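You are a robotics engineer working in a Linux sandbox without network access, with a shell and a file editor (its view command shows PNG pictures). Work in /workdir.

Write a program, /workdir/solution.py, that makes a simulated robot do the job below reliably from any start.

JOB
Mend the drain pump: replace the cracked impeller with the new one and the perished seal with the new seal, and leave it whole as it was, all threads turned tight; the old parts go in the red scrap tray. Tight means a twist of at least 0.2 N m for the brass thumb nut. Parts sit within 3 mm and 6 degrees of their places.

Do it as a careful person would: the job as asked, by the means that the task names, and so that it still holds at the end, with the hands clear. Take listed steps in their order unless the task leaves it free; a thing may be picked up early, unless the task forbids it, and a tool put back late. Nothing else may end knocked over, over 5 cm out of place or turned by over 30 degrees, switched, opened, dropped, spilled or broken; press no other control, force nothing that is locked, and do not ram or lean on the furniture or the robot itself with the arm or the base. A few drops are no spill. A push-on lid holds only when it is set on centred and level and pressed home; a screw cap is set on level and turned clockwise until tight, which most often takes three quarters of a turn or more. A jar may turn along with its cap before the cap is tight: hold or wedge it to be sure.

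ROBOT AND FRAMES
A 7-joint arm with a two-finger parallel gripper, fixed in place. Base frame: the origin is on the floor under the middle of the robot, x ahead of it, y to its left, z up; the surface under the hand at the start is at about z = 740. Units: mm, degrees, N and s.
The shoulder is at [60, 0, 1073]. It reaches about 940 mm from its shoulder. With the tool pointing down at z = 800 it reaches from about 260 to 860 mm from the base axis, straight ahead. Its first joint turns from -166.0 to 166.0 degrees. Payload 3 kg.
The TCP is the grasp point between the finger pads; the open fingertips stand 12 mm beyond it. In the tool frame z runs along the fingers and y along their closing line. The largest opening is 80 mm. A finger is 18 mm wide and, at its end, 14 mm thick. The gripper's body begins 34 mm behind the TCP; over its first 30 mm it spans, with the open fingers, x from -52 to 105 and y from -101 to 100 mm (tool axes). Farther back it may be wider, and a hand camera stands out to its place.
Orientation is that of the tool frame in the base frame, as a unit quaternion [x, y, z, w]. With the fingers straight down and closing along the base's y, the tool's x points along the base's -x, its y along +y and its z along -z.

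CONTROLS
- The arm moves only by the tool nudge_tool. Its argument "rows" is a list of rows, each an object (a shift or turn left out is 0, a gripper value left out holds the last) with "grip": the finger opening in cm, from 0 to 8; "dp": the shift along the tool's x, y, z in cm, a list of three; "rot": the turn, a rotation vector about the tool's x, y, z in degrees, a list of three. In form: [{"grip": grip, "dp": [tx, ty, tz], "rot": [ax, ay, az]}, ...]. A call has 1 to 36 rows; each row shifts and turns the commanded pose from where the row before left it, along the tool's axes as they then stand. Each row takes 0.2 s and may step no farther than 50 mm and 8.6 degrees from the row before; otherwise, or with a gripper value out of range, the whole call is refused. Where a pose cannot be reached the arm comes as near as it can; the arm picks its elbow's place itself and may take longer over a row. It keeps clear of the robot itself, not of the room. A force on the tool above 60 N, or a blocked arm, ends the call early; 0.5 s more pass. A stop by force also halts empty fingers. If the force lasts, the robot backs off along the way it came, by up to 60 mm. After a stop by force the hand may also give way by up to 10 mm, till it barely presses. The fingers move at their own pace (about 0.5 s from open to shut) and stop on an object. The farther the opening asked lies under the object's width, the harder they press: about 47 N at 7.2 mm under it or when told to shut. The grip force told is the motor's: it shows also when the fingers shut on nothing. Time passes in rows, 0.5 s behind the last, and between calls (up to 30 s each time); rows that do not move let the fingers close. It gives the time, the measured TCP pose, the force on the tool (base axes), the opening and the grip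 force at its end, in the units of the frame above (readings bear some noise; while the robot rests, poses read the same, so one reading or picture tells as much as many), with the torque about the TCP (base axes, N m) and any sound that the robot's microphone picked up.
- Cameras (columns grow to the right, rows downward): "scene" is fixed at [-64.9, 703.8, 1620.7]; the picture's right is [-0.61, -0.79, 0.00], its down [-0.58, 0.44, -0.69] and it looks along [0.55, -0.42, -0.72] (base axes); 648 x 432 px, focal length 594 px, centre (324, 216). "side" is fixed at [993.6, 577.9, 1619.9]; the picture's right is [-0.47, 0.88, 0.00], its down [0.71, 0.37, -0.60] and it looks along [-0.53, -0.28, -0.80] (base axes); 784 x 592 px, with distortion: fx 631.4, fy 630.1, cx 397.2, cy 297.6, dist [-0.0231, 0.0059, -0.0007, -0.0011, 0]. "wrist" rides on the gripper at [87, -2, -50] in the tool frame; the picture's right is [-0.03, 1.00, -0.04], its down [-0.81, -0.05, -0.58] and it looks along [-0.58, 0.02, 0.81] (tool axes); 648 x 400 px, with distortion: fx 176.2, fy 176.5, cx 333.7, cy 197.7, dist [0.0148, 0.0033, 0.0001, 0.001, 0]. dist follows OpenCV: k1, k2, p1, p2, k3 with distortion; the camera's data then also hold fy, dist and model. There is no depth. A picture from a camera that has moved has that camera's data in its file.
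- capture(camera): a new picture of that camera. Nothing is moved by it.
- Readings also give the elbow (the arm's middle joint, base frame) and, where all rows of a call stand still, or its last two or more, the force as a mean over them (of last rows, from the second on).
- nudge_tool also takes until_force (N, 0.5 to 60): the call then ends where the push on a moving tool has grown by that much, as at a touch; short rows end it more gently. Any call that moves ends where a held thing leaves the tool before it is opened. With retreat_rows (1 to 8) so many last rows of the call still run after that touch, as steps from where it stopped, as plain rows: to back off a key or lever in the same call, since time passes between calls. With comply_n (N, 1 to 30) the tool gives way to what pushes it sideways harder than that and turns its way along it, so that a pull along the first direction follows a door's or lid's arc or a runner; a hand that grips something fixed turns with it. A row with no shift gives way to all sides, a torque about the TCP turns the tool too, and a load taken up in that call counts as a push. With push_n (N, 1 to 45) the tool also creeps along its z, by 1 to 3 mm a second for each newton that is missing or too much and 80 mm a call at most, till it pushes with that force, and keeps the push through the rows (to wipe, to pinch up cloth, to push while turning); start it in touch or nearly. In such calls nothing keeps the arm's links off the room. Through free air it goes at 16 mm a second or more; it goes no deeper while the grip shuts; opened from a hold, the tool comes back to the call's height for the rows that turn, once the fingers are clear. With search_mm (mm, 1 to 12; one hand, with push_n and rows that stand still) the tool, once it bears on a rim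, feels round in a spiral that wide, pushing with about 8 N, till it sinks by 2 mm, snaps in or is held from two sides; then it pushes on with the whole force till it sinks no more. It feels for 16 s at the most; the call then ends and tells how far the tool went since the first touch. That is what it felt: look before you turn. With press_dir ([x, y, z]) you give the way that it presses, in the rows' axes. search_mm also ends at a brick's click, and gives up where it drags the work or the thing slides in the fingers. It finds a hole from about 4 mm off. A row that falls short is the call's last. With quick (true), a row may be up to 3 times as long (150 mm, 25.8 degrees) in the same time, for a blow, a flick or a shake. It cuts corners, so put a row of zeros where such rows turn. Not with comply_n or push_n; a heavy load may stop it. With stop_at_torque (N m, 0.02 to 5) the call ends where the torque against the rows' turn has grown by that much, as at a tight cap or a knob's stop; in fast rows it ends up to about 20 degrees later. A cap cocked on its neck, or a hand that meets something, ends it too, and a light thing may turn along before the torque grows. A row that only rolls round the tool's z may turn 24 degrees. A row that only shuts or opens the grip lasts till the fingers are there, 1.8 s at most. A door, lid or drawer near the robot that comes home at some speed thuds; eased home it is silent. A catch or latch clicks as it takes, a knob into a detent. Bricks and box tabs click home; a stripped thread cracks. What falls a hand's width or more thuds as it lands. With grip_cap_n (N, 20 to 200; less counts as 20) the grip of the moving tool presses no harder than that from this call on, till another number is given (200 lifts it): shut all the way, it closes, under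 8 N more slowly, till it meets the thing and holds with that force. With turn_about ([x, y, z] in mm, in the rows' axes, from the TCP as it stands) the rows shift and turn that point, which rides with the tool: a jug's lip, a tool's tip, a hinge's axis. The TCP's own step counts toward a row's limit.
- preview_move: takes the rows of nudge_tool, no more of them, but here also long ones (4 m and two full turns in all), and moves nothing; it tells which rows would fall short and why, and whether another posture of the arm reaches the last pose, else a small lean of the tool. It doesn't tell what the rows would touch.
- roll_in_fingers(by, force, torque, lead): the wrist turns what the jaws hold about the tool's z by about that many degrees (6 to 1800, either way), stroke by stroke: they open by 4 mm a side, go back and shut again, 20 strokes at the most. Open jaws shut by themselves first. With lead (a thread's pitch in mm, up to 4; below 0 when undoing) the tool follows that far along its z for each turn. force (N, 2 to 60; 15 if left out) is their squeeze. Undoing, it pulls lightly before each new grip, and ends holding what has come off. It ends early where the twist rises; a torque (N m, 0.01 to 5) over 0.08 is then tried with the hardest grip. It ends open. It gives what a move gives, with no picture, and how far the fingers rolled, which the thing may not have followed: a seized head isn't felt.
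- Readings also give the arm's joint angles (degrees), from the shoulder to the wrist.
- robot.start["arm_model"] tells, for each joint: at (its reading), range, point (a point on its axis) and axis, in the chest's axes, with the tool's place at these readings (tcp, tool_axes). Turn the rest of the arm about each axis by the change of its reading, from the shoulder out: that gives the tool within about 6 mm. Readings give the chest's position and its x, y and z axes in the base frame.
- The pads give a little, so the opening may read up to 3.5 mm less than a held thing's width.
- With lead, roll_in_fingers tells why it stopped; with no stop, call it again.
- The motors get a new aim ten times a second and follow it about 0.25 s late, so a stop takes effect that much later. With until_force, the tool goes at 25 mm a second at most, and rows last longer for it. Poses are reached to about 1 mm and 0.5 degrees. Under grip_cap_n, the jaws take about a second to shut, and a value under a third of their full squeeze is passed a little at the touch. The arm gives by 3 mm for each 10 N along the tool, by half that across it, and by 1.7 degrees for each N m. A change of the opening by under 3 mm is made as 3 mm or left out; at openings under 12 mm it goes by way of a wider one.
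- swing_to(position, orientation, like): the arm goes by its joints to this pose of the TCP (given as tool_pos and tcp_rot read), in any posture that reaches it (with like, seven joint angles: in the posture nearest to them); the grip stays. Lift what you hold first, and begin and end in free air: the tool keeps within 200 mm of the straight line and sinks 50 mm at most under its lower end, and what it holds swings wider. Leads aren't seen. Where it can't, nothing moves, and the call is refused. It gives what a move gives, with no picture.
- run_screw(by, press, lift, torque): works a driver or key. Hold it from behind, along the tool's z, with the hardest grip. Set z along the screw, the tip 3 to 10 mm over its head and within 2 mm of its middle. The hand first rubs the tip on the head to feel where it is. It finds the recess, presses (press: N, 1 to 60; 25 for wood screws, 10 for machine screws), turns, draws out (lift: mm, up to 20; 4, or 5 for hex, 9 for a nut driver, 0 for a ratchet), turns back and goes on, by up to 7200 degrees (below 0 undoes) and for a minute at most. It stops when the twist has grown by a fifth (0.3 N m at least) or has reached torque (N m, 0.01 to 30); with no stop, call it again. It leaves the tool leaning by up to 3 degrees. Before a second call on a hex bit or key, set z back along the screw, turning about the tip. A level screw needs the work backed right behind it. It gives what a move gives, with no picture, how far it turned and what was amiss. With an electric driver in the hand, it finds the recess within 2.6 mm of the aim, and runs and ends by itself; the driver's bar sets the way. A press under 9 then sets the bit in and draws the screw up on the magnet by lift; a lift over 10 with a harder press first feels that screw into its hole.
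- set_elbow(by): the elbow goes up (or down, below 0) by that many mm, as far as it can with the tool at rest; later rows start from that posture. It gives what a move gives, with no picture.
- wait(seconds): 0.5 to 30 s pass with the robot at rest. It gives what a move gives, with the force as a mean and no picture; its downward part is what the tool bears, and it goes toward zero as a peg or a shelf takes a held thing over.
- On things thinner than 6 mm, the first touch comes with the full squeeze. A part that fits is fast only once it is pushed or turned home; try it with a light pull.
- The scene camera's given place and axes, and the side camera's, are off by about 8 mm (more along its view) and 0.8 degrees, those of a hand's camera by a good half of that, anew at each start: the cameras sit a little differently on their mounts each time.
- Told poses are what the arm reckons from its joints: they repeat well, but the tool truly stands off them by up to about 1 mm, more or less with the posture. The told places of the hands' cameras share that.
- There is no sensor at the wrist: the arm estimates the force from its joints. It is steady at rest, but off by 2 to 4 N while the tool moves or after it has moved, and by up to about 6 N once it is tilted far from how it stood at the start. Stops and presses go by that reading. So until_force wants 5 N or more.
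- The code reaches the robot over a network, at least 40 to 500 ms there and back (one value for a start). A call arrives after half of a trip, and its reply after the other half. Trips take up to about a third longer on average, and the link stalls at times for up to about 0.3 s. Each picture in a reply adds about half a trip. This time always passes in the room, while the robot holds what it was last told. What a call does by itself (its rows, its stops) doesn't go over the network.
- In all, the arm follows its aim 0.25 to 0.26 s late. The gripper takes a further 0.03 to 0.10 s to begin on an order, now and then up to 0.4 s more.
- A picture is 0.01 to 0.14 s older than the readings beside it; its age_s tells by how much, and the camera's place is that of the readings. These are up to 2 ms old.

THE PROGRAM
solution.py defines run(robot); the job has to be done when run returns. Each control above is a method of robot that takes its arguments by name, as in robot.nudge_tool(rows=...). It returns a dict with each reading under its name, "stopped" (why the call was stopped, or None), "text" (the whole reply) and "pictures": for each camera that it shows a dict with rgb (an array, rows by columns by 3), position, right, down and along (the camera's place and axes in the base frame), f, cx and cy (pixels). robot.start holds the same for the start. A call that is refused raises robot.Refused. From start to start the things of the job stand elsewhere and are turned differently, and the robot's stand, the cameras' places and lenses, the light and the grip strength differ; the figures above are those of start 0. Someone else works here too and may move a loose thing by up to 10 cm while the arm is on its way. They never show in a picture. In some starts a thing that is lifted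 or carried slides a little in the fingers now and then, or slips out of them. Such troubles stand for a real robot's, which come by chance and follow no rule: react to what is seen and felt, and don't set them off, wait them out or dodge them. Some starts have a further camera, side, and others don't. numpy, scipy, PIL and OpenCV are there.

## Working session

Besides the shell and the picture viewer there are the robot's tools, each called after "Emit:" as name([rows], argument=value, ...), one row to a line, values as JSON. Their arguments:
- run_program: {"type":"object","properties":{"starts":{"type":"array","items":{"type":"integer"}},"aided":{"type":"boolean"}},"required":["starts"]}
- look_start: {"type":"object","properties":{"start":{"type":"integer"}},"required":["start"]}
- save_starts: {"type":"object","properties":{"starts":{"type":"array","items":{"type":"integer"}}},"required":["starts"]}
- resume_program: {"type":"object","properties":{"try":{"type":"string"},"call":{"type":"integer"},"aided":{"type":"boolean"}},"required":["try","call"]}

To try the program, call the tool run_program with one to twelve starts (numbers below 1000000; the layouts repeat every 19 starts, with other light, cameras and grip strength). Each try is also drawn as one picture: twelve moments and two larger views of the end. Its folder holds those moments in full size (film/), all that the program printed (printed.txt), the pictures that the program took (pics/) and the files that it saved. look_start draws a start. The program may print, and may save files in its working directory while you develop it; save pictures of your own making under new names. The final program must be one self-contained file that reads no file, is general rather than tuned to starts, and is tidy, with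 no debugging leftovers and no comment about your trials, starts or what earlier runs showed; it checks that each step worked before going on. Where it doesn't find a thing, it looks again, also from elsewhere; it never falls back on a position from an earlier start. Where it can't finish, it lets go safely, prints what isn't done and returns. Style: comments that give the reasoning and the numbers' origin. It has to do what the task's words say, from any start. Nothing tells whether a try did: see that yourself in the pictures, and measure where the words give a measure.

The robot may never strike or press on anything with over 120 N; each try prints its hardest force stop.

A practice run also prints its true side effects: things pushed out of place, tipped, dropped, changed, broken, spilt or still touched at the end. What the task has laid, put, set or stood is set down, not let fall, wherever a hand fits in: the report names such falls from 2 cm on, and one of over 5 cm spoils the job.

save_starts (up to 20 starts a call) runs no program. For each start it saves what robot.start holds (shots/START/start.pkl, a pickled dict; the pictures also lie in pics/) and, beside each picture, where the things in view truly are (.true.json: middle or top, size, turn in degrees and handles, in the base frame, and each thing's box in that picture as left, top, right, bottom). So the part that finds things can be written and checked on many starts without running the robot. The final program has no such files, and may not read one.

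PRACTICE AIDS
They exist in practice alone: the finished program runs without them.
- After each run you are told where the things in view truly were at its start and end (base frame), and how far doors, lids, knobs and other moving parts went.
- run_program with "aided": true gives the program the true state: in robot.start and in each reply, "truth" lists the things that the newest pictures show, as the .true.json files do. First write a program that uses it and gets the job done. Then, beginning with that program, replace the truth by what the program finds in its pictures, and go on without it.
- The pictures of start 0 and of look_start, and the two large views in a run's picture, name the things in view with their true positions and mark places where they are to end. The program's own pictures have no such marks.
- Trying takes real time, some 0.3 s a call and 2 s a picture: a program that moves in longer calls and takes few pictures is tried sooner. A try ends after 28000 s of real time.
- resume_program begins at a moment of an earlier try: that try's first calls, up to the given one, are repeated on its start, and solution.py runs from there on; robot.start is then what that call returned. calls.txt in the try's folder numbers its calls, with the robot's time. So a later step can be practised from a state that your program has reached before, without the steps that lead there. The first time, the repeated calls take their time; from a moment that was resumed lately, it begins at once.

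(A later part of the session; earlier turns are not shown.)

```bash
cd /workdir && cat src/30_fit.py src/35_parts.py
```

```text
# ---------------------------------------------------------------------------------------------
# Shapes, and fitting them to the edges in pictures
# ---------------------------------------------------------------------------------------------
# A pose is (x, y, z, yaw, tilt about x, tilt about y, size) of a shape's foot.

YAW, SIZE = 3, 6


def pose_of(place, yaw=0.0, size=1.0):
    return np.array([*place, yaw, 0.0, 0.0, size], float)


def axes_of(pose):
    return turn([pose[4], pose[5], 0.0]) @ turn(pose[YAW] * UP)


def placed(points, pose):
    return pose[:3] + pose[SIZE] * np.asarray(points, float) @ axes_of(pose).T


def local(points, pose):
    return (points - pose[:3]) @ axes_of(pose) / pose[SIZE]


class Shape:
    """A thing made of upright drums (x, y, radius, foot, top) and blocks (x, y, half x, half y, foot, top).

    Rims (x, y, radius, z) are further circles on it, such as bores, and ribs (from, to) further
    straight edges. Screens are blocks that hide what is behind them but give no edges themselves.
    The shape looks the same after a turn by `period`; 0 stands for a round one.
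    """

    def __init__(self, drums=(), blocks=(), rims=(), screens=(), ribs=(), period=180):
        self.drums, self.blocks, self.rims, self.screens = list(drums), list(blocks), list(rims), list(screens)
        self.ribs, self.period = list(ribs), period

    def __add__(self, other):
        return Shape(self.drums + other.drums, self.blocks + other.blocks, self.rims + other.rims,
                     self.screens + other.screens)

    def shifted(self, x, z):
        return Shape([np.add(drum, (x, 0, 0, z, z)) for drum in self.drums],
                     [np.add(block, (x, 0, 0, 0, z, z)) for block in self.blocks],
                     [np.add(rim, (x, 0, 0, z)) for rim in self.rims])

    def edges(self, eye):
        """Points on all edges and on the drums' outlines from that eye, and the edges' directions."""
        points, ways, inward = [], [], []

        def circle(x, y, radius, z, into=0):
            angles = np.linspace(0, 2 * np.pi, 12 + int(1.5 * radius), endpoint=False)
            spokes = np.stack([np.cos(angles), np.sin(angles), 0 * angles], 1)
            points.append((x, y, z) + radius * spokes)
            ways.append(np.cross(UP, spokes))
            inward.extend([into] * len(angles))

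        def line(a, b, into=0):
            length = np.linalg.norm(b - a)
            count = int(min(length / 2.5, 48))
            points.append(a + (b - a) * ((np.arange(count) + 0.5) / max(count, 1))[:, None])
            ways.append(np.tile((b - a) / length, (count, 1)))
            inward.extend([into] * count)

        for rim in self.rims:
            circle(*rim)
        for rib in self.ribs:
            line(*rib)
        for x, y, radius, foot, top in self.drums:
            circle(x, y, radius, foot, 1)
            circle(x, y, radius, top, -1)
            spread = np.degrees(np.arccos(min(1.0, radius / max(apart(eye, (x, y)), 1e-6))))
            for side in (-1, 1):
                flank = at((x, y), 0) + radius * heading(angle_of(eye[:2] - (x, y)) + side * spread)
                line(flank + foot * UP, flank + top * UP)
        for x, y, hx, hy, foot, top in self.blocks:
            corners = [(x - hx, y - hy), (x + hx, y - hy), (x + hx, y + hy), (x - hx, y + hy)]
            for i in range(4):
                line(at(corners[i - 1], foot), at(corners[i], foot), 1)
                line(at(corners[i - 1], top), at(corners[i], top), -1)
        points, ways = np.vstack(points), np.vstack(ways)
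        # Where two solids run into each other flush, there is no edge.
        probes = points + 0.3 * np.outer(inward, UP)
        real = ~Shape.hides(self, probes, probes + 0.01)
        return points[real], ways[real]

    def hides(self, points, eye):
        """Whether the way from each point to the eye leads through the shape."""
        way = eye - points + 1e-9
        skin = 0.15                     # so that an edge isn't hidden by its own solid

        def slab(axis, low, high):
            ends = (np.array([[low + skin], [high - skin]]) - points[:, axis]) / way[:, axis]
            return ends.min(0), ends.max(0)

        def crossed(*spans):
            enter, leave = np.max([s[0] for s in spans], 0), np.min([s[1] for s in spans], 0)
            return (enter < leave) & (leave > 0) & (enter < 1)

        hidden = np.zeros(len(points), bool)
        for x, y, radius, foot, top in self.drums:
            off = points[:, :2] - (x, y)
            a, b = (way[:, :2] ** 2).sum(1), (off * way[:, :2]).sum(1)
            root = np.sqrt(np.maximum(b * b - a * ((off ** 2).sum(1) - (radius - skin) ** 2), 0))
            hidden |= crossed(((-b - root) / a, (-b + root) / a), slab(2, foot, top))
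        for x, y, hx, hy, foot, top in self.blocks + self.screens:
            hidden |= crossed(slab(0, x - hx, x + hx), slab(1, y - hy, y + hy), slab(2, foot, top))
        return hidden

    def outline(self, view, pose):
        """The edge points that the view shows (shape's frame), their pixels and their normals there."""
        eye = local(view.pose()[0], pose)
        points, ways = self.edges(eye)
        pixels = view.project(placed(points, pose))
        run = view.project(placed(points + 0.1 * ways, pose)) - pixels
        normals = run[:, ::-1] * (1, -1) / (np.linalg.norm(run, axis=1, keepdims=True) + 1e-12)
        seen = ~self.hides(points, eye) & (sample(view.clear, pixels[:, None])[:, 0] > 0.99)
        return points[seen], pixels[seen], normals[seen]

    def strength(self, view, pixels, normals):
        return view.edge_strength(pixels, normals)

    def line_width(self, pixels):
        """How many pixels wide the lines of this outline show."""
        return 2.0

    def likeness(self, views, pose):
        """From 0 to about 0.7: how much better the outline lies on edges than it would a little aside."""
        gains = []
        for view in views:
            _, pixels, normals = self.outline(view, pose)
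            if len(pixels):
                steps = self.line_width(pixels) * np.array([-0.35, 0, 0.35, -3.5, -2.5, -1.5, 1.5, 2.5, 3.5])
                strength = self.strength(view, pixels[:, None] + steps[:, None] * normals[:, None], normals)
                gains += list(strength[:, :3].max(1) - strength[:, 3:].mean(1))
        return float(np.sum(gains) / max(len(gains), 30))

    def slide(self, view, pixels, normals, reach):
        """The shift of the whole outline, up to `reach` pixels, that lays it best on edges."""
        steps = np.arange(-reach, reach + 0.1, 1.0 if reach < 13 else 1.5)
        shifts = np.stack(np.meshgrid(steps, steps), -1).reshape(-1, 2)
        few = slice(None, None, 1 + len(pixels) // 250)
        return shifts[self.strength(view, pixels[few, None] + shifts, normals[few]).mean(0).argmax()]

    def match(self, view, pose, reach, slide):
        """For each outline point, the clearest near edge along its normal: (points, pixels, normals, weights)."""
        points, pixels, normals = self.outline(view, pose)
        if len(points) < 12:
            return None
        if slide:
            pixels = pixels + self.slide(view, pixels, normals, slide)
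        steps = np.arange(-1.5 * reach - 1, 1.5 * reach + 1.1, 0.25)
        strength = self.strength(view, pixels[:, None] + steps[:, None] * normals[:, None], normals)
        strength = ndimage.gaussian_filter1d(strength, 2.0, axis=1, mode="nearest")
        peaks = np.zeros_like(strength)
        middle = strength[:, 1:-1]
        peaks[:, 1:-1] = middle * ((middle >= strength[:, :-2]) & (middle > strength[:, 2:]))
        best = (peaks * np.exp(-0.5 * (steps / reach) ** 2)).argmax(1)
        return points, pixels + steps[best, None] * normals, normals, peaks[np.arange(len(best)), best]

    def fit(self, views, pose, doubt, slide=0, calibrate=False):
        """The pose that lays the shape on the views' edges.

        `doubt` tells how far each number of the given pose may be off (0: it is known).
        With `calibrate` the camera's mount is fitted along with it.
        """
        mount = views[0].mount
        # The task's figures for a hand camera: a good half of 8 mm and 0.8 degrees.
        doubt = np.r_[doubt, np.array([4.0] * 3 + [0.45] * 3) * calibrate]
        prior, state, free = np.r_[pose, np.zeros(6)], np.r_[pose, mount], np.flatnonzero(doubt)
        for round_, reach in enumerate((3, 3, 3, 2, 2, 1.5, 1, 1)):
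            matches = [(view, self.match(view, state[:7], reach, slide if round_ < 2 else 0)) for view in views]
            matches = [(view, *match) for view, match in matches if match]
            if not matches:
                break

            def misfit(s):
                return np.concatenate([((view.project(placed(points, s[:7]), s[7:]) - pixels) * normals).sum(1)
                                       for view, points, pixels, normals, _ in matches])

            clarity = np.concatenate([match[4] for match in matches])
            for step in range(3):
                error = misfit(state)
                slopes = np.stack([(misfit(state + 1e-3 * doubt * (np.arange(13) == i)) - error) / 1e-3
                                   for i in free], 1)
                spread = 0.4 * reach + (slide if round_ < 2 and step == 0 else 0)
                weights = clarity ** 2 / (1 + (error / spread) ** 2) * (np.abs(slopes).max(1) < 1e4)
                normal = slopes.T @ (slopes * weights[:, None]) + np.eye(len(free))
                pull = slopes.T @ (weights * error) + (state - prior)[free] / doubt[free]
                state[free] -= np.linalg.solve(normal, pull) * doubt[free]
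            mount[:] = state[7:]
        return state[:7]

    def evidence(self, view, pixels):
        """The edges in a plan of pixels as complex numbers: their clarity, at twice their normal's angle."""
        (du_y, dv_y), (du_x, dv_x) = (np.moveaxis(g, -1, 0)[..., None] for g in np.gradient(pixels, axis=(0, 1)))
        sx, sy = sample(view.slope_x, pixels), sample(view.slope_y, pixels)
        normals = sx * du_x + sy * dv_x + 1j * (sx * du_y + sy * dv_y)
        slope = sample(view.slope, pixels)
        clarity = slope ** 2 / (slope ** 2 + (0.015 + 2 * view.grain) ** 2)
        return clarity * (normals ** 2).sum(2) / ((np.abs(normals) ** 2).sum(2) + 1e-12)

    def expected(self, ways):
        """What `evidence` gives on clear edges that run these ways."""
        return -(ways[:, 0] + 1j * ways[:, 1]) ** 2

    def search(self, views, plan, z, size, count):
        """The likeliest poses of the shape, standing upright at that height anywhere on the plan.

        Each level of its upper edges is compared with the views as redrawn from above at that
        level's height, where only what truly lies at that height agrees between them.
        """
        eye = np.array([1.0, 1.0, 1e4])
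        points, ways = self.edges(eye)
        feet = [drum[3] for drum in self.drums] + [block[4] for block in self.blocks]
        tops = [drum[4] for drum in self.drums] + [block[5] for block in self.blocks]
        upper = (ways[:, 2] == 0) & ~self.hides(points, eye) & ~np.isin(points[:, 2], np.setdiff1d(feet, tops))
        points, ways = points[upper], ways[upper]
        levels = np.round(points[:, 2] / 5)
        fields = {}
        for level in np.unique(levels):
            total, seen = 0, 0
            for view in views:
                pixels = view.project(plan.points(z + size * points[levels == level, 2].mean())).astype(np.float32)
                clear = sample(view.clear, pixels)
                total, seen = total + clear * self.evidence(view, pixels), seen + clear
            field = total / (seen + 0.5)
            fields[level] = np.pad(blur(field.real, 0.8) + 1j * blur(field.imag, 0.8), int(130 / plan.step))
        (rows, columns), pad = plan.shape, int(130 / plan.step)
        yaw_step = np.degrees(1.5 * plan.step / np.hypot(points[:, 0], points[:, 1]).mean())
        best, best_yaw = np.full(plan.shape, -np.inf), np.zeros(plan.shape)
        for yaw in np.arange(0, self.period or 1, yaw_step):
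            cells = pad + np.round(placed(points, pose_of((0, 0, 0), yaw, size)) / plan.step).astype(int)
            score = np.zeros(plan.shape, np.float32)
            wanted = self.expected(ways @ turn(yaw * UP).T).conj().astype(np.complex64)
            for (x, y, _), level, weight in zip(cells, levels, wanted):
                score += (fields[level][y:y + rows, x:x + columns] * weight).real
            best_yaw[score > best] = yaw
            best = np.maximum(best, score)
        peaks = np.argwhere((best == ndimage.maximum_filter(best, int(24 / plan.step))) & (best > 0))
        peaks = sorted(map(tuple, peaks), key=lambda cell: -best[cell])[:count]
        return [pose_of(plan.points(z)[cell], best_yaw[cell], size) for cell in peaks]


class Ring(Shape):
    """A ring of square section, told by its four rims. Only its outlines count."""

    def hides(self, points, eye):
        rims = np.array(self.rims)
        outer = np.hypot(points[:, 0], points[:, 1]) > rims[:, 2].mean()
        upper = points[:, 2] > rims[:, 3].mean()
        near = (points[:, :2] * (eye - points)[:, :2]).sum(1) > 0
        return (outer == upper) == near


class BlueRing(Shape):
    """A blue ring, told by its middle line: from afar its edges run into each other."""

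    def ridge(self, view, width):
        """From 0 to 1: how much bluer each pixel is than what lies beside a band of that width."""
        cold = view.tones[..., 2] - view.tones[..., 1]
        # Levelling both the blue and the rest keeps shading and backgrounds from pulling the ridge aside.
        bluest = ndimage.maximum_filter(blur(cold, 1.0), 5 + 4 * int(width))
        blue = np.clip((cold - bluest + 0.45) / 0.3, 0, 1) * np.clip((bluest + 0.35) / 0.3, 0, 1)
        return np.maximum(blur(blue, 0.5 * width) - 0.7 * blur(blue, 1.5 * width + 1), 0)

    def line_width(self, pixels):
        return max(0.09 * np.ptp(pixels, axis=0).max(), 2.0)    # the wall is 9 % of the diameter

    def strength(self, view, pixels, normals):
        return sample(self.ridge(view, self.line_width(pixels[:, pixels.shape[1] // 2])), pixels)

    def evidence(self, view, pixels):
        cold = sample(view.tones[..., 2] - view.tones[..., 1], pixels)
        return np.minimum(cv2.morphologyEx(cold, cv2.MORPH_TOPHAT, disc(4)), 0.6) + 0j      # narrow blue bands

    def expected(self, ways):
        return np.ones(len(ways), complex)


# The pump's make, measured from pictures, at size 1. All its parts scale together.
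STUD = 55.0             # from the pump's axis to either stud
SHOULDER_TOP = 80.0     # the seal lies here, round a low lip; heights are above the pump's foot
COVER_SEAT = 87.0
NUT_SEAT = 93.0
STUD_TOP = 110.0
SPOUT_TOP = 127.6
IMPELLER_SEAT = 70.3
SHAFT_TOP = 88.0
SEAL_HEIGHT = 7.0
THREAD = 7.0            # a nut rises by this much, 1 mm a turn, before it is free

NUT = Shape(drums=[(0, 0, 13.6, 5, 16.8)], rims=[(0, 0, 3.1, 16.8)], period=0)
COVER = Shape(drums=[(0, 0, 33, 0.6, 5.8), (0, 0, 15.8, 5.8, 40), (0, 0, 16.3, 34.6, 37.8)],
              blocks=[(0, 0, 68, 12, 0.6, 5.8)],
              rims=[(0, 0, 11.5, 40), (-STUD, 0, 3.6, 5.8), (STUD, 0, 3.6, 5.8)])
POST = Shape(drums=[(0, 0, 6.7, SHOULDER_TOP, COVER_SEAT), (0, 0, 2.9, COVER_SEAT, 109.2)])
BODY = Shape(drums=[(0, 0, 32, 69.5, SHOULDER_TOP)], screens=[(0, 0, 35, 30, 12, 48)],
             blocks=[(0, 0, 90, 65, 2, 12), (0, 0, 65, 10.1, 70.3, SHOULDER_TOP)])
BODY = BODY + POST.shifted(-STUD, 0) + POST.shifted(STUD, 0)
PUMP = BODY + COVER.shifted(0, COVER_SEAT) + NUT.shifted(-STUD, NUT_SEAT) + NUT.shifted(STUD, NUT_SEAT)
IMPELLER = Shape(drums=[(0, 0, 7.05, 1.5, 32.5)], rims=[(0, 0, 21, 0.6)], period=60,
                 ribs=[(at(8 * heading(vane), z), at(21 * heading(vane), z))
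                       for vane in range(0, 360, 60) for z in (1.4, 9.2)])
SEAL = Ring(rims=[(0, 0, radius, z) for radius in (24.6, 28.9) for z in (1.6, 7.0)], period=0)
BLUE_SEAL = BlueRing(rims=[(0, 0, 26.7, 4.3)], period=0)


class Part:
    """A part of the pump: how it looks, how it is held, and where it lay when last seen.

    The jaws close on `width`, `side` from the part's axis, with their tips `depth` under its top.
    """

    def __init__(self, name, shape, size, radius, height, width, depth, seat, stud=0.0, side=0.0):
        self.name, self.shape, self.seat, self.stud = name, shape, seat, stud
        self.radius, self.height, self.width, self.side = radius * size, height * size, width * size, side * size
        self.grip = self.height - depth + TIP       # the TCP's height over its foot
        self.ring = shape in (SEAL, BLUE_SEAL)
        self.soft = self.ring and not side          # held across, a seal gives way without any force to feel
        if self.soft:
            self.shut, self.open = self.width - 4, self.width + 9       # that holds it and leaves it nearly round
        elif self.ring:
            self.shut, self.open = 1.0, 10.3        # the inner finger just fits between the wall and the shaft
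        else:
            self.shut, self.open = 0.0, self.width + 14
        self.mark = 0.0         # how much higher than by the make its top is felt when it is seated
        self.pose = None        # None while it is on the pump or in the hand
        self.in_hand = None     # its foot in tool axes, and its yaw less the tool's

    def grip_place(self, foot, yaw):
        return foot[:3] + self.grip * UP + self.side * heading(yaw + 90)
```

```bash
cd /workdir && cat src/50_map.py; cat dev/logger.py; cat dev/lg.sh; cat dev/mkres.py
```

```text
# ---------------------------------------------------------------------------------------------
# The table: where it is bare, and how tall the things on it are
# ---------------------------------------------------------------------------------------------

TALL = 300.0            # a big bottle
TRAY_RIM, TRAY_FLOOR, BOARD_TOP, RAIL_TOP = 26.0, 4.0, 6.0, 12.0

Patch = namedtuple("Patch", "middle length width yaw filled")


def circle_round(place, radii):
    return np.array([place + radius * heading(angle) for radius in radii for angle in range(0, 360, 10)])


def plan_tones(views, plan, z):
    """The tones of a level plane, as the median of the views that show each cell; zero where none does."""
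    layers = []
    for view in views:
        pixels = view.project(plan.points(z))
        layers.append(np.ma.masked_array(sample(view.tones, pixels),
                                         np.dstack([sample(view.clear, pixels) < 0.99] * 3)))
    return np.ma.median(np.ma.stack(layers), 0).filled(0).astype(np.float32)


def table_pixels(view, seeds):
    """1 where the view shows bare table: smooth, of the table's hue, and joined to the seed points."""
    pixels = view.project(seeds)[:, None]
    pixels = pixels[sample(view.clear, pixels)[:, 0] > 0.99]
    bare = np.zeros(view.clear.shape, np.uint8)
    if len(pixels) < 10:
        return bare
    hue = blur(view.tones, 1.5)[..., 1:]
    # Shadows have soft borders and things have sharp ones, so only the slope's fine part counts.
    sharp = np.sqrt(sum(((blur(slope, 1.0) - blur(slope, 4.0)) ** 2).sum(2) for slope in (view.slope_x, view.slope_y)))
    smooth = (sharp < 0.005 + 2.4 * np.median(sample(sharp, pixels))) & (view.clear > 0)
    usual = np.median(sample(hue, pixels)[:, 0], 0)
    for _ in range(3):                  # the hue drifts with the light: follow it outwards
        like = smooth & (np.linalg.norm(hue - usual, axis=2) < 0.055)
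        like = cv2.morphologyEx(cv2.medianBlur(like.astype(np.uint8), 3), cv2.MORPH_OPEN, disc(3))
        count, labels = cv2.connectedComponents(like)
        hits = np.bincount(labels[tuple(np.round(pixels[:, 0, ::-1]).astype(int).T)], minlength=count)
        bare = like * (hits[labels] >= 4).astype(np.uint8)
        weight = cv2.blur(bare.astype(np.float32), (201, 201))[..., None]
        usual = (cv2.blur(hue * bare[..., None], (201, 201)) + 1e-3 * usual) / (weight + 1e-3)
    return cv2.dilate(bare, disc(2))    # give back what the edges' width took


def patches(plan, mask):
    """Each patch of a mask as the rectangle round it: (middle, length, width, yaw of its length, share filled)."""
    found = []
    for contour in cv2.findContours(mask.astype(np.uint8), cv2.RETR_EXTERNAL, cv2.CHAIN_APPROX_SIMPLE)[0]:
        middle, (a, b), angle = cv2.minAreaRect(contour)
        found.append(Patch(plan.corner + plan.step * np.array(middle), plan.step * max(a, b), plan.step * min(a, b),
                           angle + (90 if a < b else 0), cv2.contourArea(contour) / max(a * b, 1)))
    return found


def inside(patch, x, y, margin):
    cos, sin, _ = heading(patch.yaw)
    x, y = x - patch.middle[0], y - patch.middle[1]
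    return (abs(x * cos + y * sin) < patch.length / 2 + margin) & (abs(y * cos - x * sin) < patch.width / 2 + margin)


def find_tray(views, plan, table, share=0.8):
    """The red rectangle of about 170 x 120 mm, or None. That share of its length, width and area must show."""
    tones = plan_tones(views, plan, table + TRAY_RIM - 6)
    # The tray's red is at least twice its green, tables and wood stay far below; orange has less blue.
    red = (tones[..., 1] > 0.58) & (tones[..., 2] > -0.45 - 0.8 * tones[..., 1])
    red = cv2.morphologyEx(cv2.morphologyEx(red.astype(np.uint8), cv2.MORPH_CLOSE, disc(1)), cv2.MORPH_OPEN, disc(3))
    trays = [p for p in patches(plan, red)
             if 170 * share < p.length < 215 and 120 * share < p.width < 160 and p.filled > share]
    return max(trays, key=lambda p: p.filled * p.length * p.width, default=None)


def find_board(views, seal, table):
    """The wooden board of about 200 x 130 mm under the new seal, or None."""
    plan = Plan([seal], 220, 3)
    hue = blur(plan_tones(views, plan, table + BOARD_TOP), 1.0)[..., 1:]
    wood = np.linalg.norm(hue - np.median(plan.read(hue, circle_round(seal, (38, 44))), 0), axis=2) < 0.085
    wood = cv2.morphologyEx((wood | (plan.distance(seal) < 38)).astype(np.uint8), cv2.MORPH_OPEN, disc(2))
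    boards = [p for p in patches(plan, wood) if 160 < p.length < 240 and 100 < p.width < 165 and inside(p, *seal[:2], 0)]
    return boards[0] if boards else None


class Bench:
    """A plan of the table. Pictures from above tell heights poorly, so whatever isn't known counts as tall."""

    # The hand's outline in tool axes: the fingers' carriage, and the camera on its bracket.
    HAND = np.array([(x, y, 0) for x in np.linspace(-52, 112, 13) for y in np.linspace(-101, 101, 17)
                     if abs(y) < 52 or -40 < x < 35])

    def __init__(self, views, places, table, pump_shape, pump):
        self.plan, self.table = Plan(places, 340, 5), table
        seeds = np.vstack([circle_round(at(place, table), (140, 200)) for place in places])
        points = self.plan.points(table)
        bare, seen = 0, 0
        for view in views:
            pixels = view.project(points)
            hidden = pump_shape.hides(local(points.reshape(-1, 3), pump), local(view.pose()[0], pump))
            shown = (sample(view.clear, pixels) > 0.99) & ~ndimage.binary_dilation(hidden.reshape(self.plan.shape), iterations=2)
            bare, seen = bare + shown * (sample(table_pixels(view, seeds), pixels) > 0), seen + shown
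        # A thing hides its foot from all views and the table behind it from some, and may fool one by its colour.
        self.bare = (bare > 0) & (bare > 0.3 * seen)
        wide = cv2.morphologyEx(self.bare.astype(np.uint8), cv2.MORPH_OPEN, disc(5))
        top = np.zeros(self.plan.shape, np.uint8)
        if wide.any():
            cv2.fillConvexPoly(top, cv2.convexHull(np.argwhere(wide)[:, ::-1]), 1)
        self.top = cv2.erode(top, disc(2)) > 0
        self.heights = np.where(self.top & ~self.bare, TALL, 0.0)

    def name(self, cells, rim, height):
        """Gives a known thing's cells their height; `rim` are the cells that it may have hidden too."""
        self.heights[rim & (self.heights == TALL)] = 0
        self.heights[cells] = np.maximum(self.heights[cells], height)

    def drop_specks(self):
        """Slivers under 15 mm wide are shadows and seams, not things."""
        tall = self.heights == TALL
        self.heights[tall & ~ndimage.binary_opening(tall, np.ones((3, 3)))] = 0

    def room(self, height, parts=()):
        """For each cell, the distance to the nearest thing that stands higher than that over the table."""
        taken = self.heights > height
        for part in parts:
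            if part.pose[2] + part.height - self.table > height:
                taken = taken | (self.plan.distance(part.pose) < part.radius)
        if not taken.any():
            return np.full(self.plan.shape, 1e3)
        return self.plan.step * (ndimage.distance_transform_edt(~taken) - ndimage.distance_transform_edt(taken))

    def clearances(self, place, yaws):
        """The gap beside the hand, whose body begins 34 mm over the TCP, at each of these yaws."""
        room = self.room(place[2] + 30 - self.table)
        return np.array([self.plan.read(room, place + (self.HAND - 34 * UP) @ tool_axes(place, yaw).T).min()
                         for yaw in yaws])


# ---- dev logger (not part of the final program)
import pickle as _pk, traceback as _tb, functools as _ft
np.set_printoptions(suppress=True,precision=2,linewidth=250,legacy='1.25')
_G=dict(f=None,d=0,n=0,pic=0,t=0,truth=None,w=None)
def _log(*a):
    _G['f'].write(' '*_G['d']+' '.join(str(x) for x in a)+'\n'); _G['f'].flush()
def _fmt(x):
    if isinstance(x,Part): return x.name
    if isinstance(x,View): return 'view'
    if isinstance(x,(tuple,list)): return '('+','.join(_fmt(y) for y in x)+')' if not(len(x) and isinstance(x[0],View)) else f'{len(x)}v'
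    if isinstance(x,(float,np.floating)): return f'{x:.2f}'
    if isinstance(x,np.ndarray): return str(x) if x.ndim==1 else 'M'
    if callable(x) or isinstance(x,Plan): return '.'
    return str(x)
def _wrap(cls,name,enter=True):
    f=getattr(cls,name)
    @_ft.wraps(f)
    def g(self,*a,**k):
        if isinstance(self,Worker): _G['w']=self
        if enter: _log('>',name,*map(_fmt,a))
        _G['d']+=1
        try: r=f(self,*a,**k)
        except Exception as e: _G['d']-=1; _log('!',name,repr(e)); raise
        _G['d']-=1
        if name=='likeness': _log('L',_fmt(a[0]),_fmt(a[1]),_fmt(r))
        elif r is not None and not isinstance(r,View): _log('<',name,_fmt(r))
        if name=='measure_pump': _log('PUMP',self.pump,'mount',self.mount)
        if name=='take_hold' and r: _log('in_hand',_fmt(self.held.in_hand))
        if name in('take_stock','open_pump','scrap_old_parts','fit_impeller','fit_seal','fit_cover','close_pump'): _state(self,name)
        return r
    setattr(cls,name,g)
def _state(w,name):
    b=w.bench
    _pk.dump(dict(call=_G['n'],mount=w.mount,table=w.table,pump=w.pump,tray=tuple(w.tray),board=w.board and tuple(w.board),bench={k:v for k,v in vars(b).items() if k!='plan'},plan=vars(b.plan),poses=[p.pose for p in w.parts],marks=[p.mark for p in w.parts]),open(f'state_{name}.pkl','wb')); _log('STATE',name,'call',_G['n'])
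for _n in [n for c in (Worker,Mender) for n,v in vars(c).items() if callable(v) and not n.startswith('_')]:
    if _n not in('move','path','glide','rise','look','on_pump','lying','held_pose','seat_of','lean_at','lookouts','grip_line','jaws_on','travel','check_hold','let_go','see_held','name_parts','follow_pump','hover','ground'): _wrap(Mender,_n,_n not in('best_yaw','stroke'))
_wrap(Shape,'likeness',False)
class _Spy:
    def __init__(s,r): s.r=r; s.start=r.start; s.Refused=r.Refused; s.last=r.start
    def __getattr__(s,name):
        def call(**k):
            r=getattr(s.r,name)(**k); _G['n']+=1
            if name=='capture':
                _G['pic']+=1; w=_G['w']
                _pk.dump(dict(rep=r,last={a:b for a,b in s.last.items() if a!='pictures'},mount=w.mount.copy(),pump=w.pump),open(f"v{_G['pic']:03d}.pkl",'wb'))
                p=s.last['tool_pos']
                _log(f"#{_G['n']} v{_G['pic']:03d}",*[f"T:{t['name'].split()[0][0]}-{t['name'].split()[-1]}{[round(x,1) for x in t['centre'][:2]+t['foot_top_z']]}y{t['yaw']:.0f}t{t.get('tilt')}".replace(' ','') for t in r.get('truth') or [] if 'centre' in t and apart(t['centre'],p)<70 and p[2]<1000])
                if w.held:
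                    key=w.held.name.replace('cover','pump cover'); c=[t for t in r.get('truth') or [] if key in t['name'] and apart(t['centre'],p)<45]
                    if c:
                        t=min(c,key=lambda t:apart(t['centre'],p)); e=(np.array(t['centre'])-p)@w.arm.axes+(0,0,w.held.height/2)-w.held.in_hand[0]
                        _log('SLID' if np.linalg.norm(e)>3.2 or t.get('tilt',0)>3 else 'H',w.held.name[:7].replace(' ','-')+str(e.round().astype(int)).replace(' ',',')+f"t{t.get('tilt')}")
            else:
                s.last=r; o={a:b for a,b in k.items() if a!='rows'}; R=Rotation.from_matrix(Rotation.from_quat(r['tcp_rot']).as_matrix()@np.diag([-1.,1,-1])).as_euler('xyz',degrees=True).round(1)
                _log(f"#{_G['n']} t{r['time']} n{len(k.get('rows',[]))}",o or '',r['tool_pos'],R,'F',r['contact_force'],'Tz',r['torque'][2],'w',r['width'],'g',r['gripper_force'],'q',r['joint angles'][2],r['joint angles'][6],('STOP '+r['stopped'][8:18]+' '+next((b for a,b in (("row's line",'touch'),('torque grew','torque'),('left the tool','LEFT'),('sank and bears','sank')) if a in r['stopped']),r['stopped'][18:120])) if r['stopped'] else '',*[f'{a}={b}' for a,b in r.items() if 'sound' in a or 'heard' in a or 'short' in a])
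            return r
        return call
_run=run
def run(robot):
    _G.update(f=open('log.txt','w'),d=0,n=0,pic=0)
    try: _run(_Spy(robot))
    except Exception: _log(_tb.format_exc()); print(_tb.format_exc()[-400:])
#!/bin/bash
# lg.sh RUN START [from-regex [n]] : compact log
f=/workdir/runs/$(printf %03d $((10#$1)))_start$2/log.txt
sed -e 's/^ *//' $f | awk -v p="${3:-.}" '$0~p{on=1} on' | grep -v -e '^> take_hold' -e '^< take_hold True' -e '^< best_yaw' -e '^> bring' -e '^> take_out' -e '^< feel_down' -e '^> map_bench' | sed -E -e 's/ +/ /g; s/\[ /[/g; s/, /,/g; s/ 0\. 0\. [01]\.[0-9]* *\]/]/; s/ q .*(STOP)/ \1/; s/ q -?[0-9.]+ -?[0-9.]+//' -e "s/\{'until_force': *([0-9]+)[.0]*\}/u\1/" | { [ -z "$T" ] && sed -E 's/ T:[^ ]*//g' || cat; } | head -${4:-40} | cut -c1-${W:-170}
"""mkres.py RUNDIR STATE EXPFILE: builds solution.py = src + logger + saved state + experiment (def exp(w,robot))"""
import sys,pickle,base64,zlib,glob
d,st,exp=sys.argv[1:4]
blob=base64.b64encode(zlib.compress(open(f'{d}/state_{st}.pkl','rb').read())).decode()
src=''.join(open(f).read() for f in sorted(glob.glob('/workdir/src/*.py'))+['/workdir/dev/logger.py'])
src+=f'''
import base64,zlib
def boot(robot):
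    s=_pk.loads(zlib.decompress(base64.b64decode("{blob}"))); w=Mender(robot); _G['w']=w
    w.mount[:]=s['mount']; w.table=s['table']; w.pump=s['pump']; w.tray=Patch(*s['tray']); w.board=s['board'] and Patch(*s['board']); w.name_parts(w.pump[SIZE])
    w.bench=Bench.__new__(Bench); vars(w.bench).update(s['bench']); w.bench.plan=Plan.__new__(Plan); vars(w.bench.plan).update(s['plan'])
    for p,q,m in zip(w.parts,s['poses'],s.get('marks',[0.]*7)): p.pose=q; p.mark=m
    w.pump_shape=PUMP if "{st}"=="take_stock" else BODY
    return w
def say(w,tag,*names):
    r=w.arm.reply; o=[]
    if names: o=[f"{{t['name'][:9]}}{{[int(x) for x in t['centre'][:2]+t['foot_top_z']]}}t{{t.get('tilt')}}".replace(' ','') for t in w.robot.capture(camera='wrist').get('truth') or [] if any(n in t['name'] for n in names)]
    print(tag,*r['tool_pos'],'F',*[round(x) for x in r['contact_force']],'w',r['width'],'g',round(r['gripper_force']),(r['stopped'] or '')[17:34],*o)
def run(robot):
    _G.update(f=open('log.txt','w'),d=0,n=0,pic=0); robot=_Spy(robot)
    try: exp(boot(robot),robot)
    except Exception: _log(_tb.format_exc()); print(_tb.format_exc()[-400:])
'''+open(exp).read()
open('/workdir/solution.py','w').write(src)
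```

```bash
cd /workdir && T=1 W=220 dev/lg.sh 29 0 '^#5[6-9] ' 50; ls runs/029_start0
```

```text
#56 t128.1 n14 [460.3,348.0,855.4] [-0.2 0.2 -125.7] F [-1.7,2.5,0.3] Tz -0.13 w 27.1 g 47.0 
#57 t129.0 n2 [460.3,348.0,855.4] [-0.2 0.2 -125.7] F [-1.1,4.3,-7.3] Tz -0.12 w 27.1 g 46.6 
> regrip thumb nut 6.40 -53.99
#58 t133.6 n17 [461.0,347.8,855.6] [0.1 0.1 -54.2] F [0.0,-0.1,0.5] Tz 0.03 w 34.0 g 0.0 
#59 t134.8 n2 [460.7,347.6,855.5] [0.1 0.1 -54.1] F [0.0,0.0,0.3] Tz 0.04 w 27.1 g 46.6 
in_hand ([0.29 -0. 18.89],162.50)
#60 t138.2 n14 [460.4,347.8,856.3] [0.1 -0.1 -125.8] F [0.1,0.7,0.0] Tz 0.06 w 27.1 g 46.6 
#61 t139.1 n2 [460.7,348.0,859.0] [0.2 0. -125.9] F [1.3,0.2,-0.6] Tz 0.03 w 27.1 g 46.9 
#62 t140.3 n4 u9 [460.9,347.3,873.1] [0.2 0. -125.9] F [0.3,0.8,-0.5] Tz -0.09 w 0.0 g 36.6 STOP in row 4: LEFT
! undo_nut Lost('the thumb nut slipped from the fingers')
> seek thumb nut
> look_from_above [401.97 415.32 739.39]
#63 t142.1 n6 [460.8,347.0,1090.3] [0.1 0.1 -125.9] F [0.3,-0.5,0.3] Tz 0.02 w 0.0 g 35.9 
#64 t147.4 n24 [457.0,481.8,1089.3] [0.3 28.1 50.4] F [1.8,0.9,1.0] Tz -0.09 w 0.0 g 36.5 
#65 t148.8 n2 [456.9,481.9,1089.1] [0.2 28.1 50.4] F [1.8,0.9,1.1] Tz -0.02 w 79.5 g 0.1 
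#66 v013
> look_from_above [519.83 279.28 739.39]
#67 t150.7 n6 [592.8,324.1,1088.7] [0.4 28.2 31.7] F [0.8,1.7,0.7] Tz 0.12 w 79.5 g 0.1 
#68 v014
> find_part thumb nut 2v . 743.39
L 2v [392.57 487.97 744.61 -0.] 0.24
L 2v [450.24 386.34 745.65 -0.] 0.26
L 2v [436.74 359.99 742.08 -0.] 0.23
L 2v [429.83 450.47 741.53 -0.] 0.22
L 2v [407.05 435.48 742.3 -0.] 0.30
L 2v [456.51 453.22 749.79 0.] 0.24
L 2v [377.59 450.52 743.07 -0.] 0.14
L 2v [470.11 324.86 745.34 -0.] 0.20
< find_part [392.57 487.97 744.61 -0.]
> pick_up thumb nut
#69 t153.7 n10 [392.7,487.5,1088.9] [0.2 -0.2 -39.6] F [-0.7,0.8,0.1] Tz -0.22 w 79.5 g 0.0 
#70 t156.2 n8 [391.9,487.6,802.2] [-0.3 -0.2 -39.3] F [-0.3,0.6,-0.3] Tz -0.04 w 79.5 g 0.1 STOP in row 8: the force on the tool passed its limit at 60 N (the readings are from after the stop); the commanded p
! pick_up Failed('the arm stopped: stopped in row 8: the force on the tool passed its limit at 60 N (the readings are from after the stop); the commanded pose is now the measured one')
! bring Failed('the arm stopped: stopped in row 8: the force on the tool passed its limit at 60 N (the readings are from after the stop); the commanded pose is now the measured one')
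! take_out Failed('the arm stopped: stopped in row 8: the force on the tool passed its limit at 60 N (the readings are from after the stop); the commanded pose is now the measured one')
! open_pump Failed('the arm stopped: stopped in row 8: the force on the tool passed its limit at 60 N (the readings are from after the stop); the commanded pose is now the measured one')
> stand_clear
#71 t157.2 n2 [392.0,487.6,802.7] [-0.3 -0.1 -39.3] F [-0.4,0.4,-0.3] Tz -0.06 w 79.5 g 0.0 
#72 t159.3 n8 [392.0,486.2,1090.2] [0.1 0.5 -39.3] F [0.3,0.3,-0.3] Tz 0.01 w 79.5 g 0.0 
calls.txt
film
film.png
log.txt
pics
printed.txt
solution.py
state_take_stock.pkl
v001.pkl
v002.pkl
v003.pkl
v004.pkl
v005.pkl
v006.pkl
v007.pkl
v008.pkl
v009.pkl
v010.pkl
v011.pkl
v012.pkl
v013.pkl
v014.pkl
```

View /workdir/runs/029_start0/film.png

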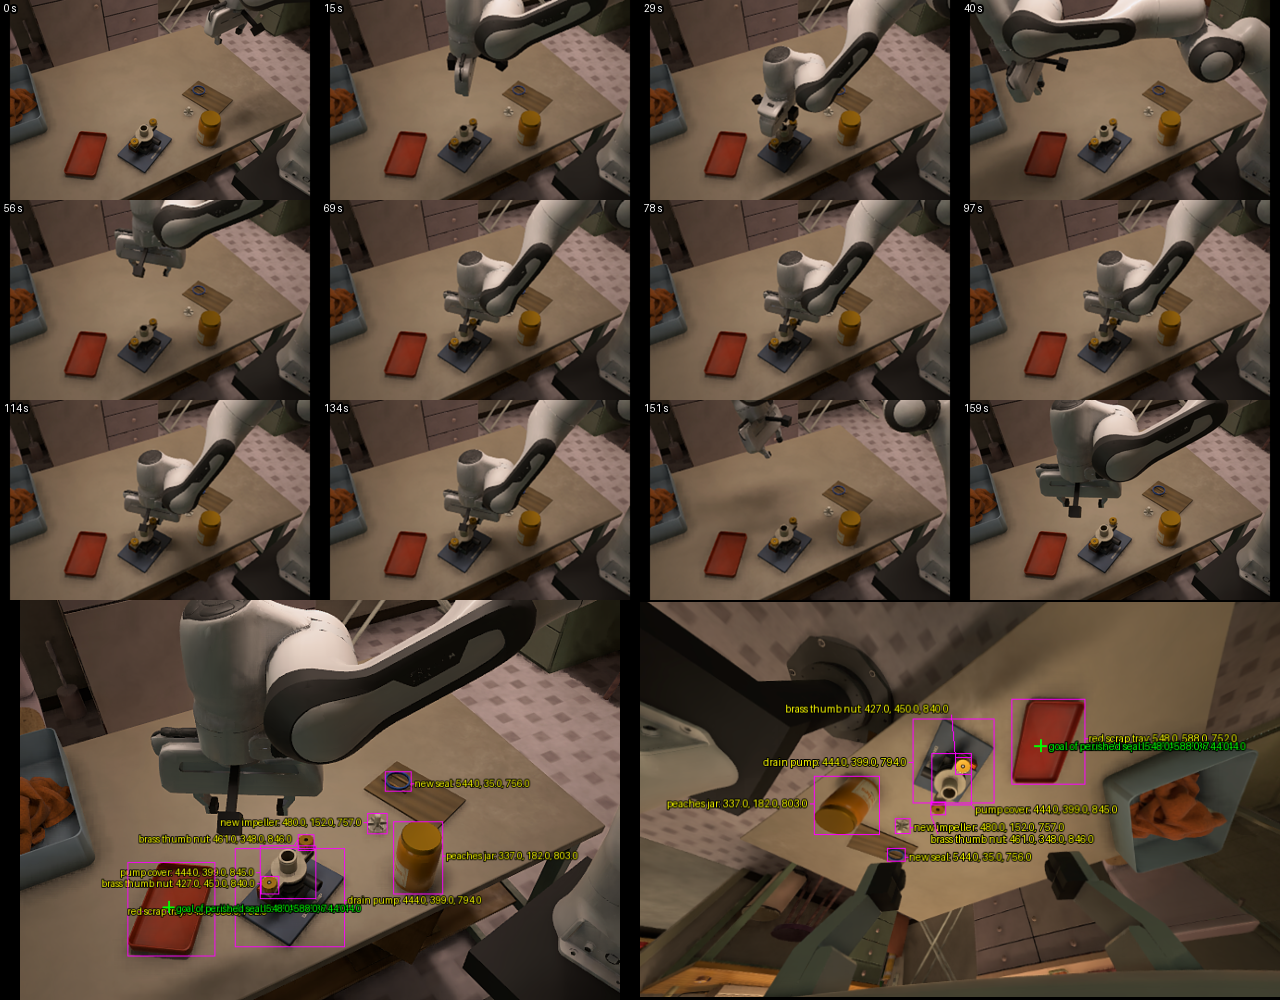

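```bash
cd /workdir && grep -l -i -e 'thud' -e LEFT runs/02*/log.txt; grep -n -e 'thud' -e LEFT runs/02[4-9]*/log.txt | sed -E 's/ +/ /g' | cut -c1-200 | head -50; ls runs/029_start0/pics | head -30
```

```text
runs/021_start1/log.txt
runs/021_start13/log.txt
runs/021_start8/log.txt
runs/023_start1/log.txt
runs/023_start13/log.txt
runs/023_start8/log.txt
runs/027_start13/log.txt
runs/028_start1/log.txt
runs/029_start0/log.txt
runs/027_start13/log.txt:8:#8 t385.1 n2 [513.5, 476.0, 839.7] [ 0.1 -0. 33. ] F [2.2, -0.4, -0.2] Tz 0.26 w 53.2 g 0.1 q 21.8 25.4 STOP in row 2: LEFT
runs/027_start13/log.txt:22:#22 t397.1 n1 [508.9, 479.1, 836.9] [-5.8 -0.3 33.2] F [2.2, 0.8, -0.2] Tz 0.16 w 49.8 g 0.1 q 18.4 30.3 STOP in row 1: LEFT
runs/028_start1/log.txt:578: #288 t503.4 n4 [679.0, 276.1, 918.1] [ -0.1 0.2 -57.5] F [1.4, 0.0, 0.1] Tz 0.11 w 0.0 g 51.7 q 106.9 49.8 STOP in row 4: LEFT heard=thud
runs/029_start0/log.txt:148: #62 t140.3 n4 {'until_force': 9} [460.9, 347.3, 873.1] [ 0.2 0. -125.9] F [0.3, 0.8, -0.5] Tz -0.09 w 0.0 g 36.6 q 71.4 -155.5 STOP in row 4: LEFT
000_scene.json
000_scene.png
000_side.json
000_side.png
000_wrist.json
000_wrist.png
003_wrist.json
003_wrist.png
006_wrist.json
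006_wrist.png
008_wrist.json
008_wrist.png
010_wrist.json
010_wrist.png
014_wrist.json
014_wrist.png
016_wrist.json
016_wrist.png
019_wrist.json
019_wrist.png
021_wrist.json
021_wrist.png
031_wrist.json
031_wrist.png
034_wrist.json
034_wrist.png
036_wrist.json
036_wrist.png
040_wrist.json
040_wrist.png
```

```bash
cd /workdir && T=1 W=200 dev/lg.sh 29 4 'STATE fit_impeller' 62
```

```text
STATE fit_impeller call 214
> pick_up new seal
#215 t405.7 n2 [654.5,184.1,916.7] [0.1 -0.1 69. ] F [1.8,-0.3,-2.3] Tz 0.11 w 0.0 g 28.9 
#216 t408.5 n11 [546.8,-155.1,918.0] [-0.4 0.1 -13.3] F [1.2,-0.4,-0.9] Tz -0.06 w 0.0 g 28.6 
#217 t409.9 n4 [546.8,-156.0,796.0] [0. 0. -13.] F [2.5,-0.8,-0.8] Tz -0.04 w 0.0 g 29.1 
#218 t411.3 n2 [546.5,-155.9,795.6] [0. 0. -13.1] F [2.6,-0.9,-0.8] Tz -0.03 w 64.0 g 0.1 
> spot new seal
#219 v020 T:n-seal[547.0,-155.0,744.0,751.0]y-103t0 T:s-board[499.0,-144.0,732.0,744.0]y-103t0
L 1v [546.5 -156.33 744.92 -0.] 0.27
< spot True
#220 t412.6 n2 [546.5,-155.9,795.6] [0. 0. -13.1] F [2.6,-0.9,-0.9] Tz -0.02 w 64.0 g 0.1 
> settle [546.5 -156.33 768.61] M
#221 t413.3 n1 [546.8,-156.5,769.7] [0. 0. -13.] F [2.4,-0.2,-0.2] Tz 0.1 w 64.0 g 0.0 
#222 t414.5 n3 [546.8,-157.0,768.3] [0. 0. -13.] F [2.1,-0.2,-0.2] Tz 0.0 w 64.0 g 0.1 
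#223 t415.7 n3 [546.3,-156.5,768.4] [0. 0. -13.1] F [2.1,-0.4,-0.4] Tz 0.01 w 64.0 g 0.1 
> feel_down 756.31
#224 t417.3 n5 u6 [546.4,-156.5,756.7] [0. 0. -13.] F [0.8,-1.3,0.3] Tz 0.02 w 64.0 g 0.0 
#225 t419.1 n2 [546.4,-156.6,756.7] [0. 0. -13.] F [0.9,-1.2,0.3] Tz 0.02 w 49.1 g 0.5 
in_hand ([-0.04 -0. 11.78],12.99)
#226 t421.2 n5 [546.5,-156.6,781.4] [0. -0.1 -13. ] F [1.0,-0.8,-2.5] Tz 0.03 w 49.5 g 0.5 
#227 v021 T:n-seal[547.0,-156.0,766.0,775.0]y-103t2 T:s-board[499.0,-144.0,732.0,744.0]y-103t0
H new-sea[0,1,3]t2
L 1v [545.37 -155.9 767.23 -0. -0.32 -2.53 0.96] 0.34
> fit_seal
> line_up 100.00 84.01
#228 t423.7 n4 [547.1,-157.1,917.4] [-0.2 0.1 -13. ] F [2.2,0.3,-1.8] Tz -0.01 w 52.3 g 0.1 
#229 t426.9 n13 [655.6,183.3,916.9] [0.2 0.3 84. ] F [2.1,-1.2,-2.2] Tz -0.09 w 52.3 g 0.0 
#230 t428.0 n2 [654.8,183.4,852.0] [0. 0. 84.] F [1.0,-1.0,-0.5] Tz -0.11 w 52.3 g 0.1 
#231 v022 T:d-pump[655.0,185.0,732.0,837.0]y-96t0 T:n-impeller[655.0,186.0,799.0,833.0]y145t0
L 1v [654.63 183.53 840.39 96.97 -0.11 -0.21 0.96] -0.01
! line_up Lost('the new seal slipped from the fingers')
! fit_seal Lost('the new seal slipped from the fingers')
> seek new seal
> look_from_above [628.28 269.4 732.16]
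#232 t430.2 n6 [654.5,183.3,1082.3] [0. 0. 84.] F [2.5,-0.1,-1.4] Tz 0.03 w 52.3 g 0.0 
#233 t432.6 n9 [665.2,286.2,1082.1] [0. 23.7 25.5] F [1.7,-2.2,-0.8] Tz -0.02 w 52.3 g 0.0 
#234 t433.8 n2 [665.4,286.4,1082.3] [0.2 23.6 25.7] F [1.9,-1.6,-1.7] Tz -0.08 w 80.0 g 0.0 
#235 v023
> look_from_above [681.32 97.4 732.16]
#236 t436.3 n5 [722.0,104.9,1082.7] [0.1 23.7 9.1] F [2.4,-1.3,-0.5] Tz -0.02 w 80.0 g 0.1 
#237 v024
> find_part new seal 2v . 736.16
L 2v [630.8 363.4 736.16 0.] 0.00
L 2v [688.8 359.4 736.16 0.] 0.00
L 2v [616.8 383.4 736.16 0.] 0.00
L 2v [662.8 351.4 736.16 0.] 0.00
L 2v [710.8 397.4 736.16 0.] 0.00
L 2v [690.84 219.24 737.65 -0.] 0.15
L 2v [584.8 377.4 736.16 0.] 0.00
> find_part new seal 2v . 812.50
L 2v [680.16 194.78 812.43 0.] 0.08
L 2v [669.99 146.21 811.96 0.] 0.08
L 2v [677.28 167.55 814.11 -0.] 0.04
L 2v [714.95 156.71 812.16 0.] 0.05
L 2v [721.12 222.41 812.57 0.] 0.05
L 2v [671.05 234.87 812.59 -0.] 0.08
L 2v [639.49 202.87 812.62 0.] 0.04
L 2v [633.26 177.31 812.28 -0.] 0.04
> look_from_above [798.14 227.6 732.16]
#238 t441.3 n3 [751.3,211.2,1082.8] [0.1 9.8 17.2] F [2.1,-0.7,-1.7] Tz -0.08 w 80.0 g 0.0 
#239 v025
> look_from_above [511.46 139.2 732.16]
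```

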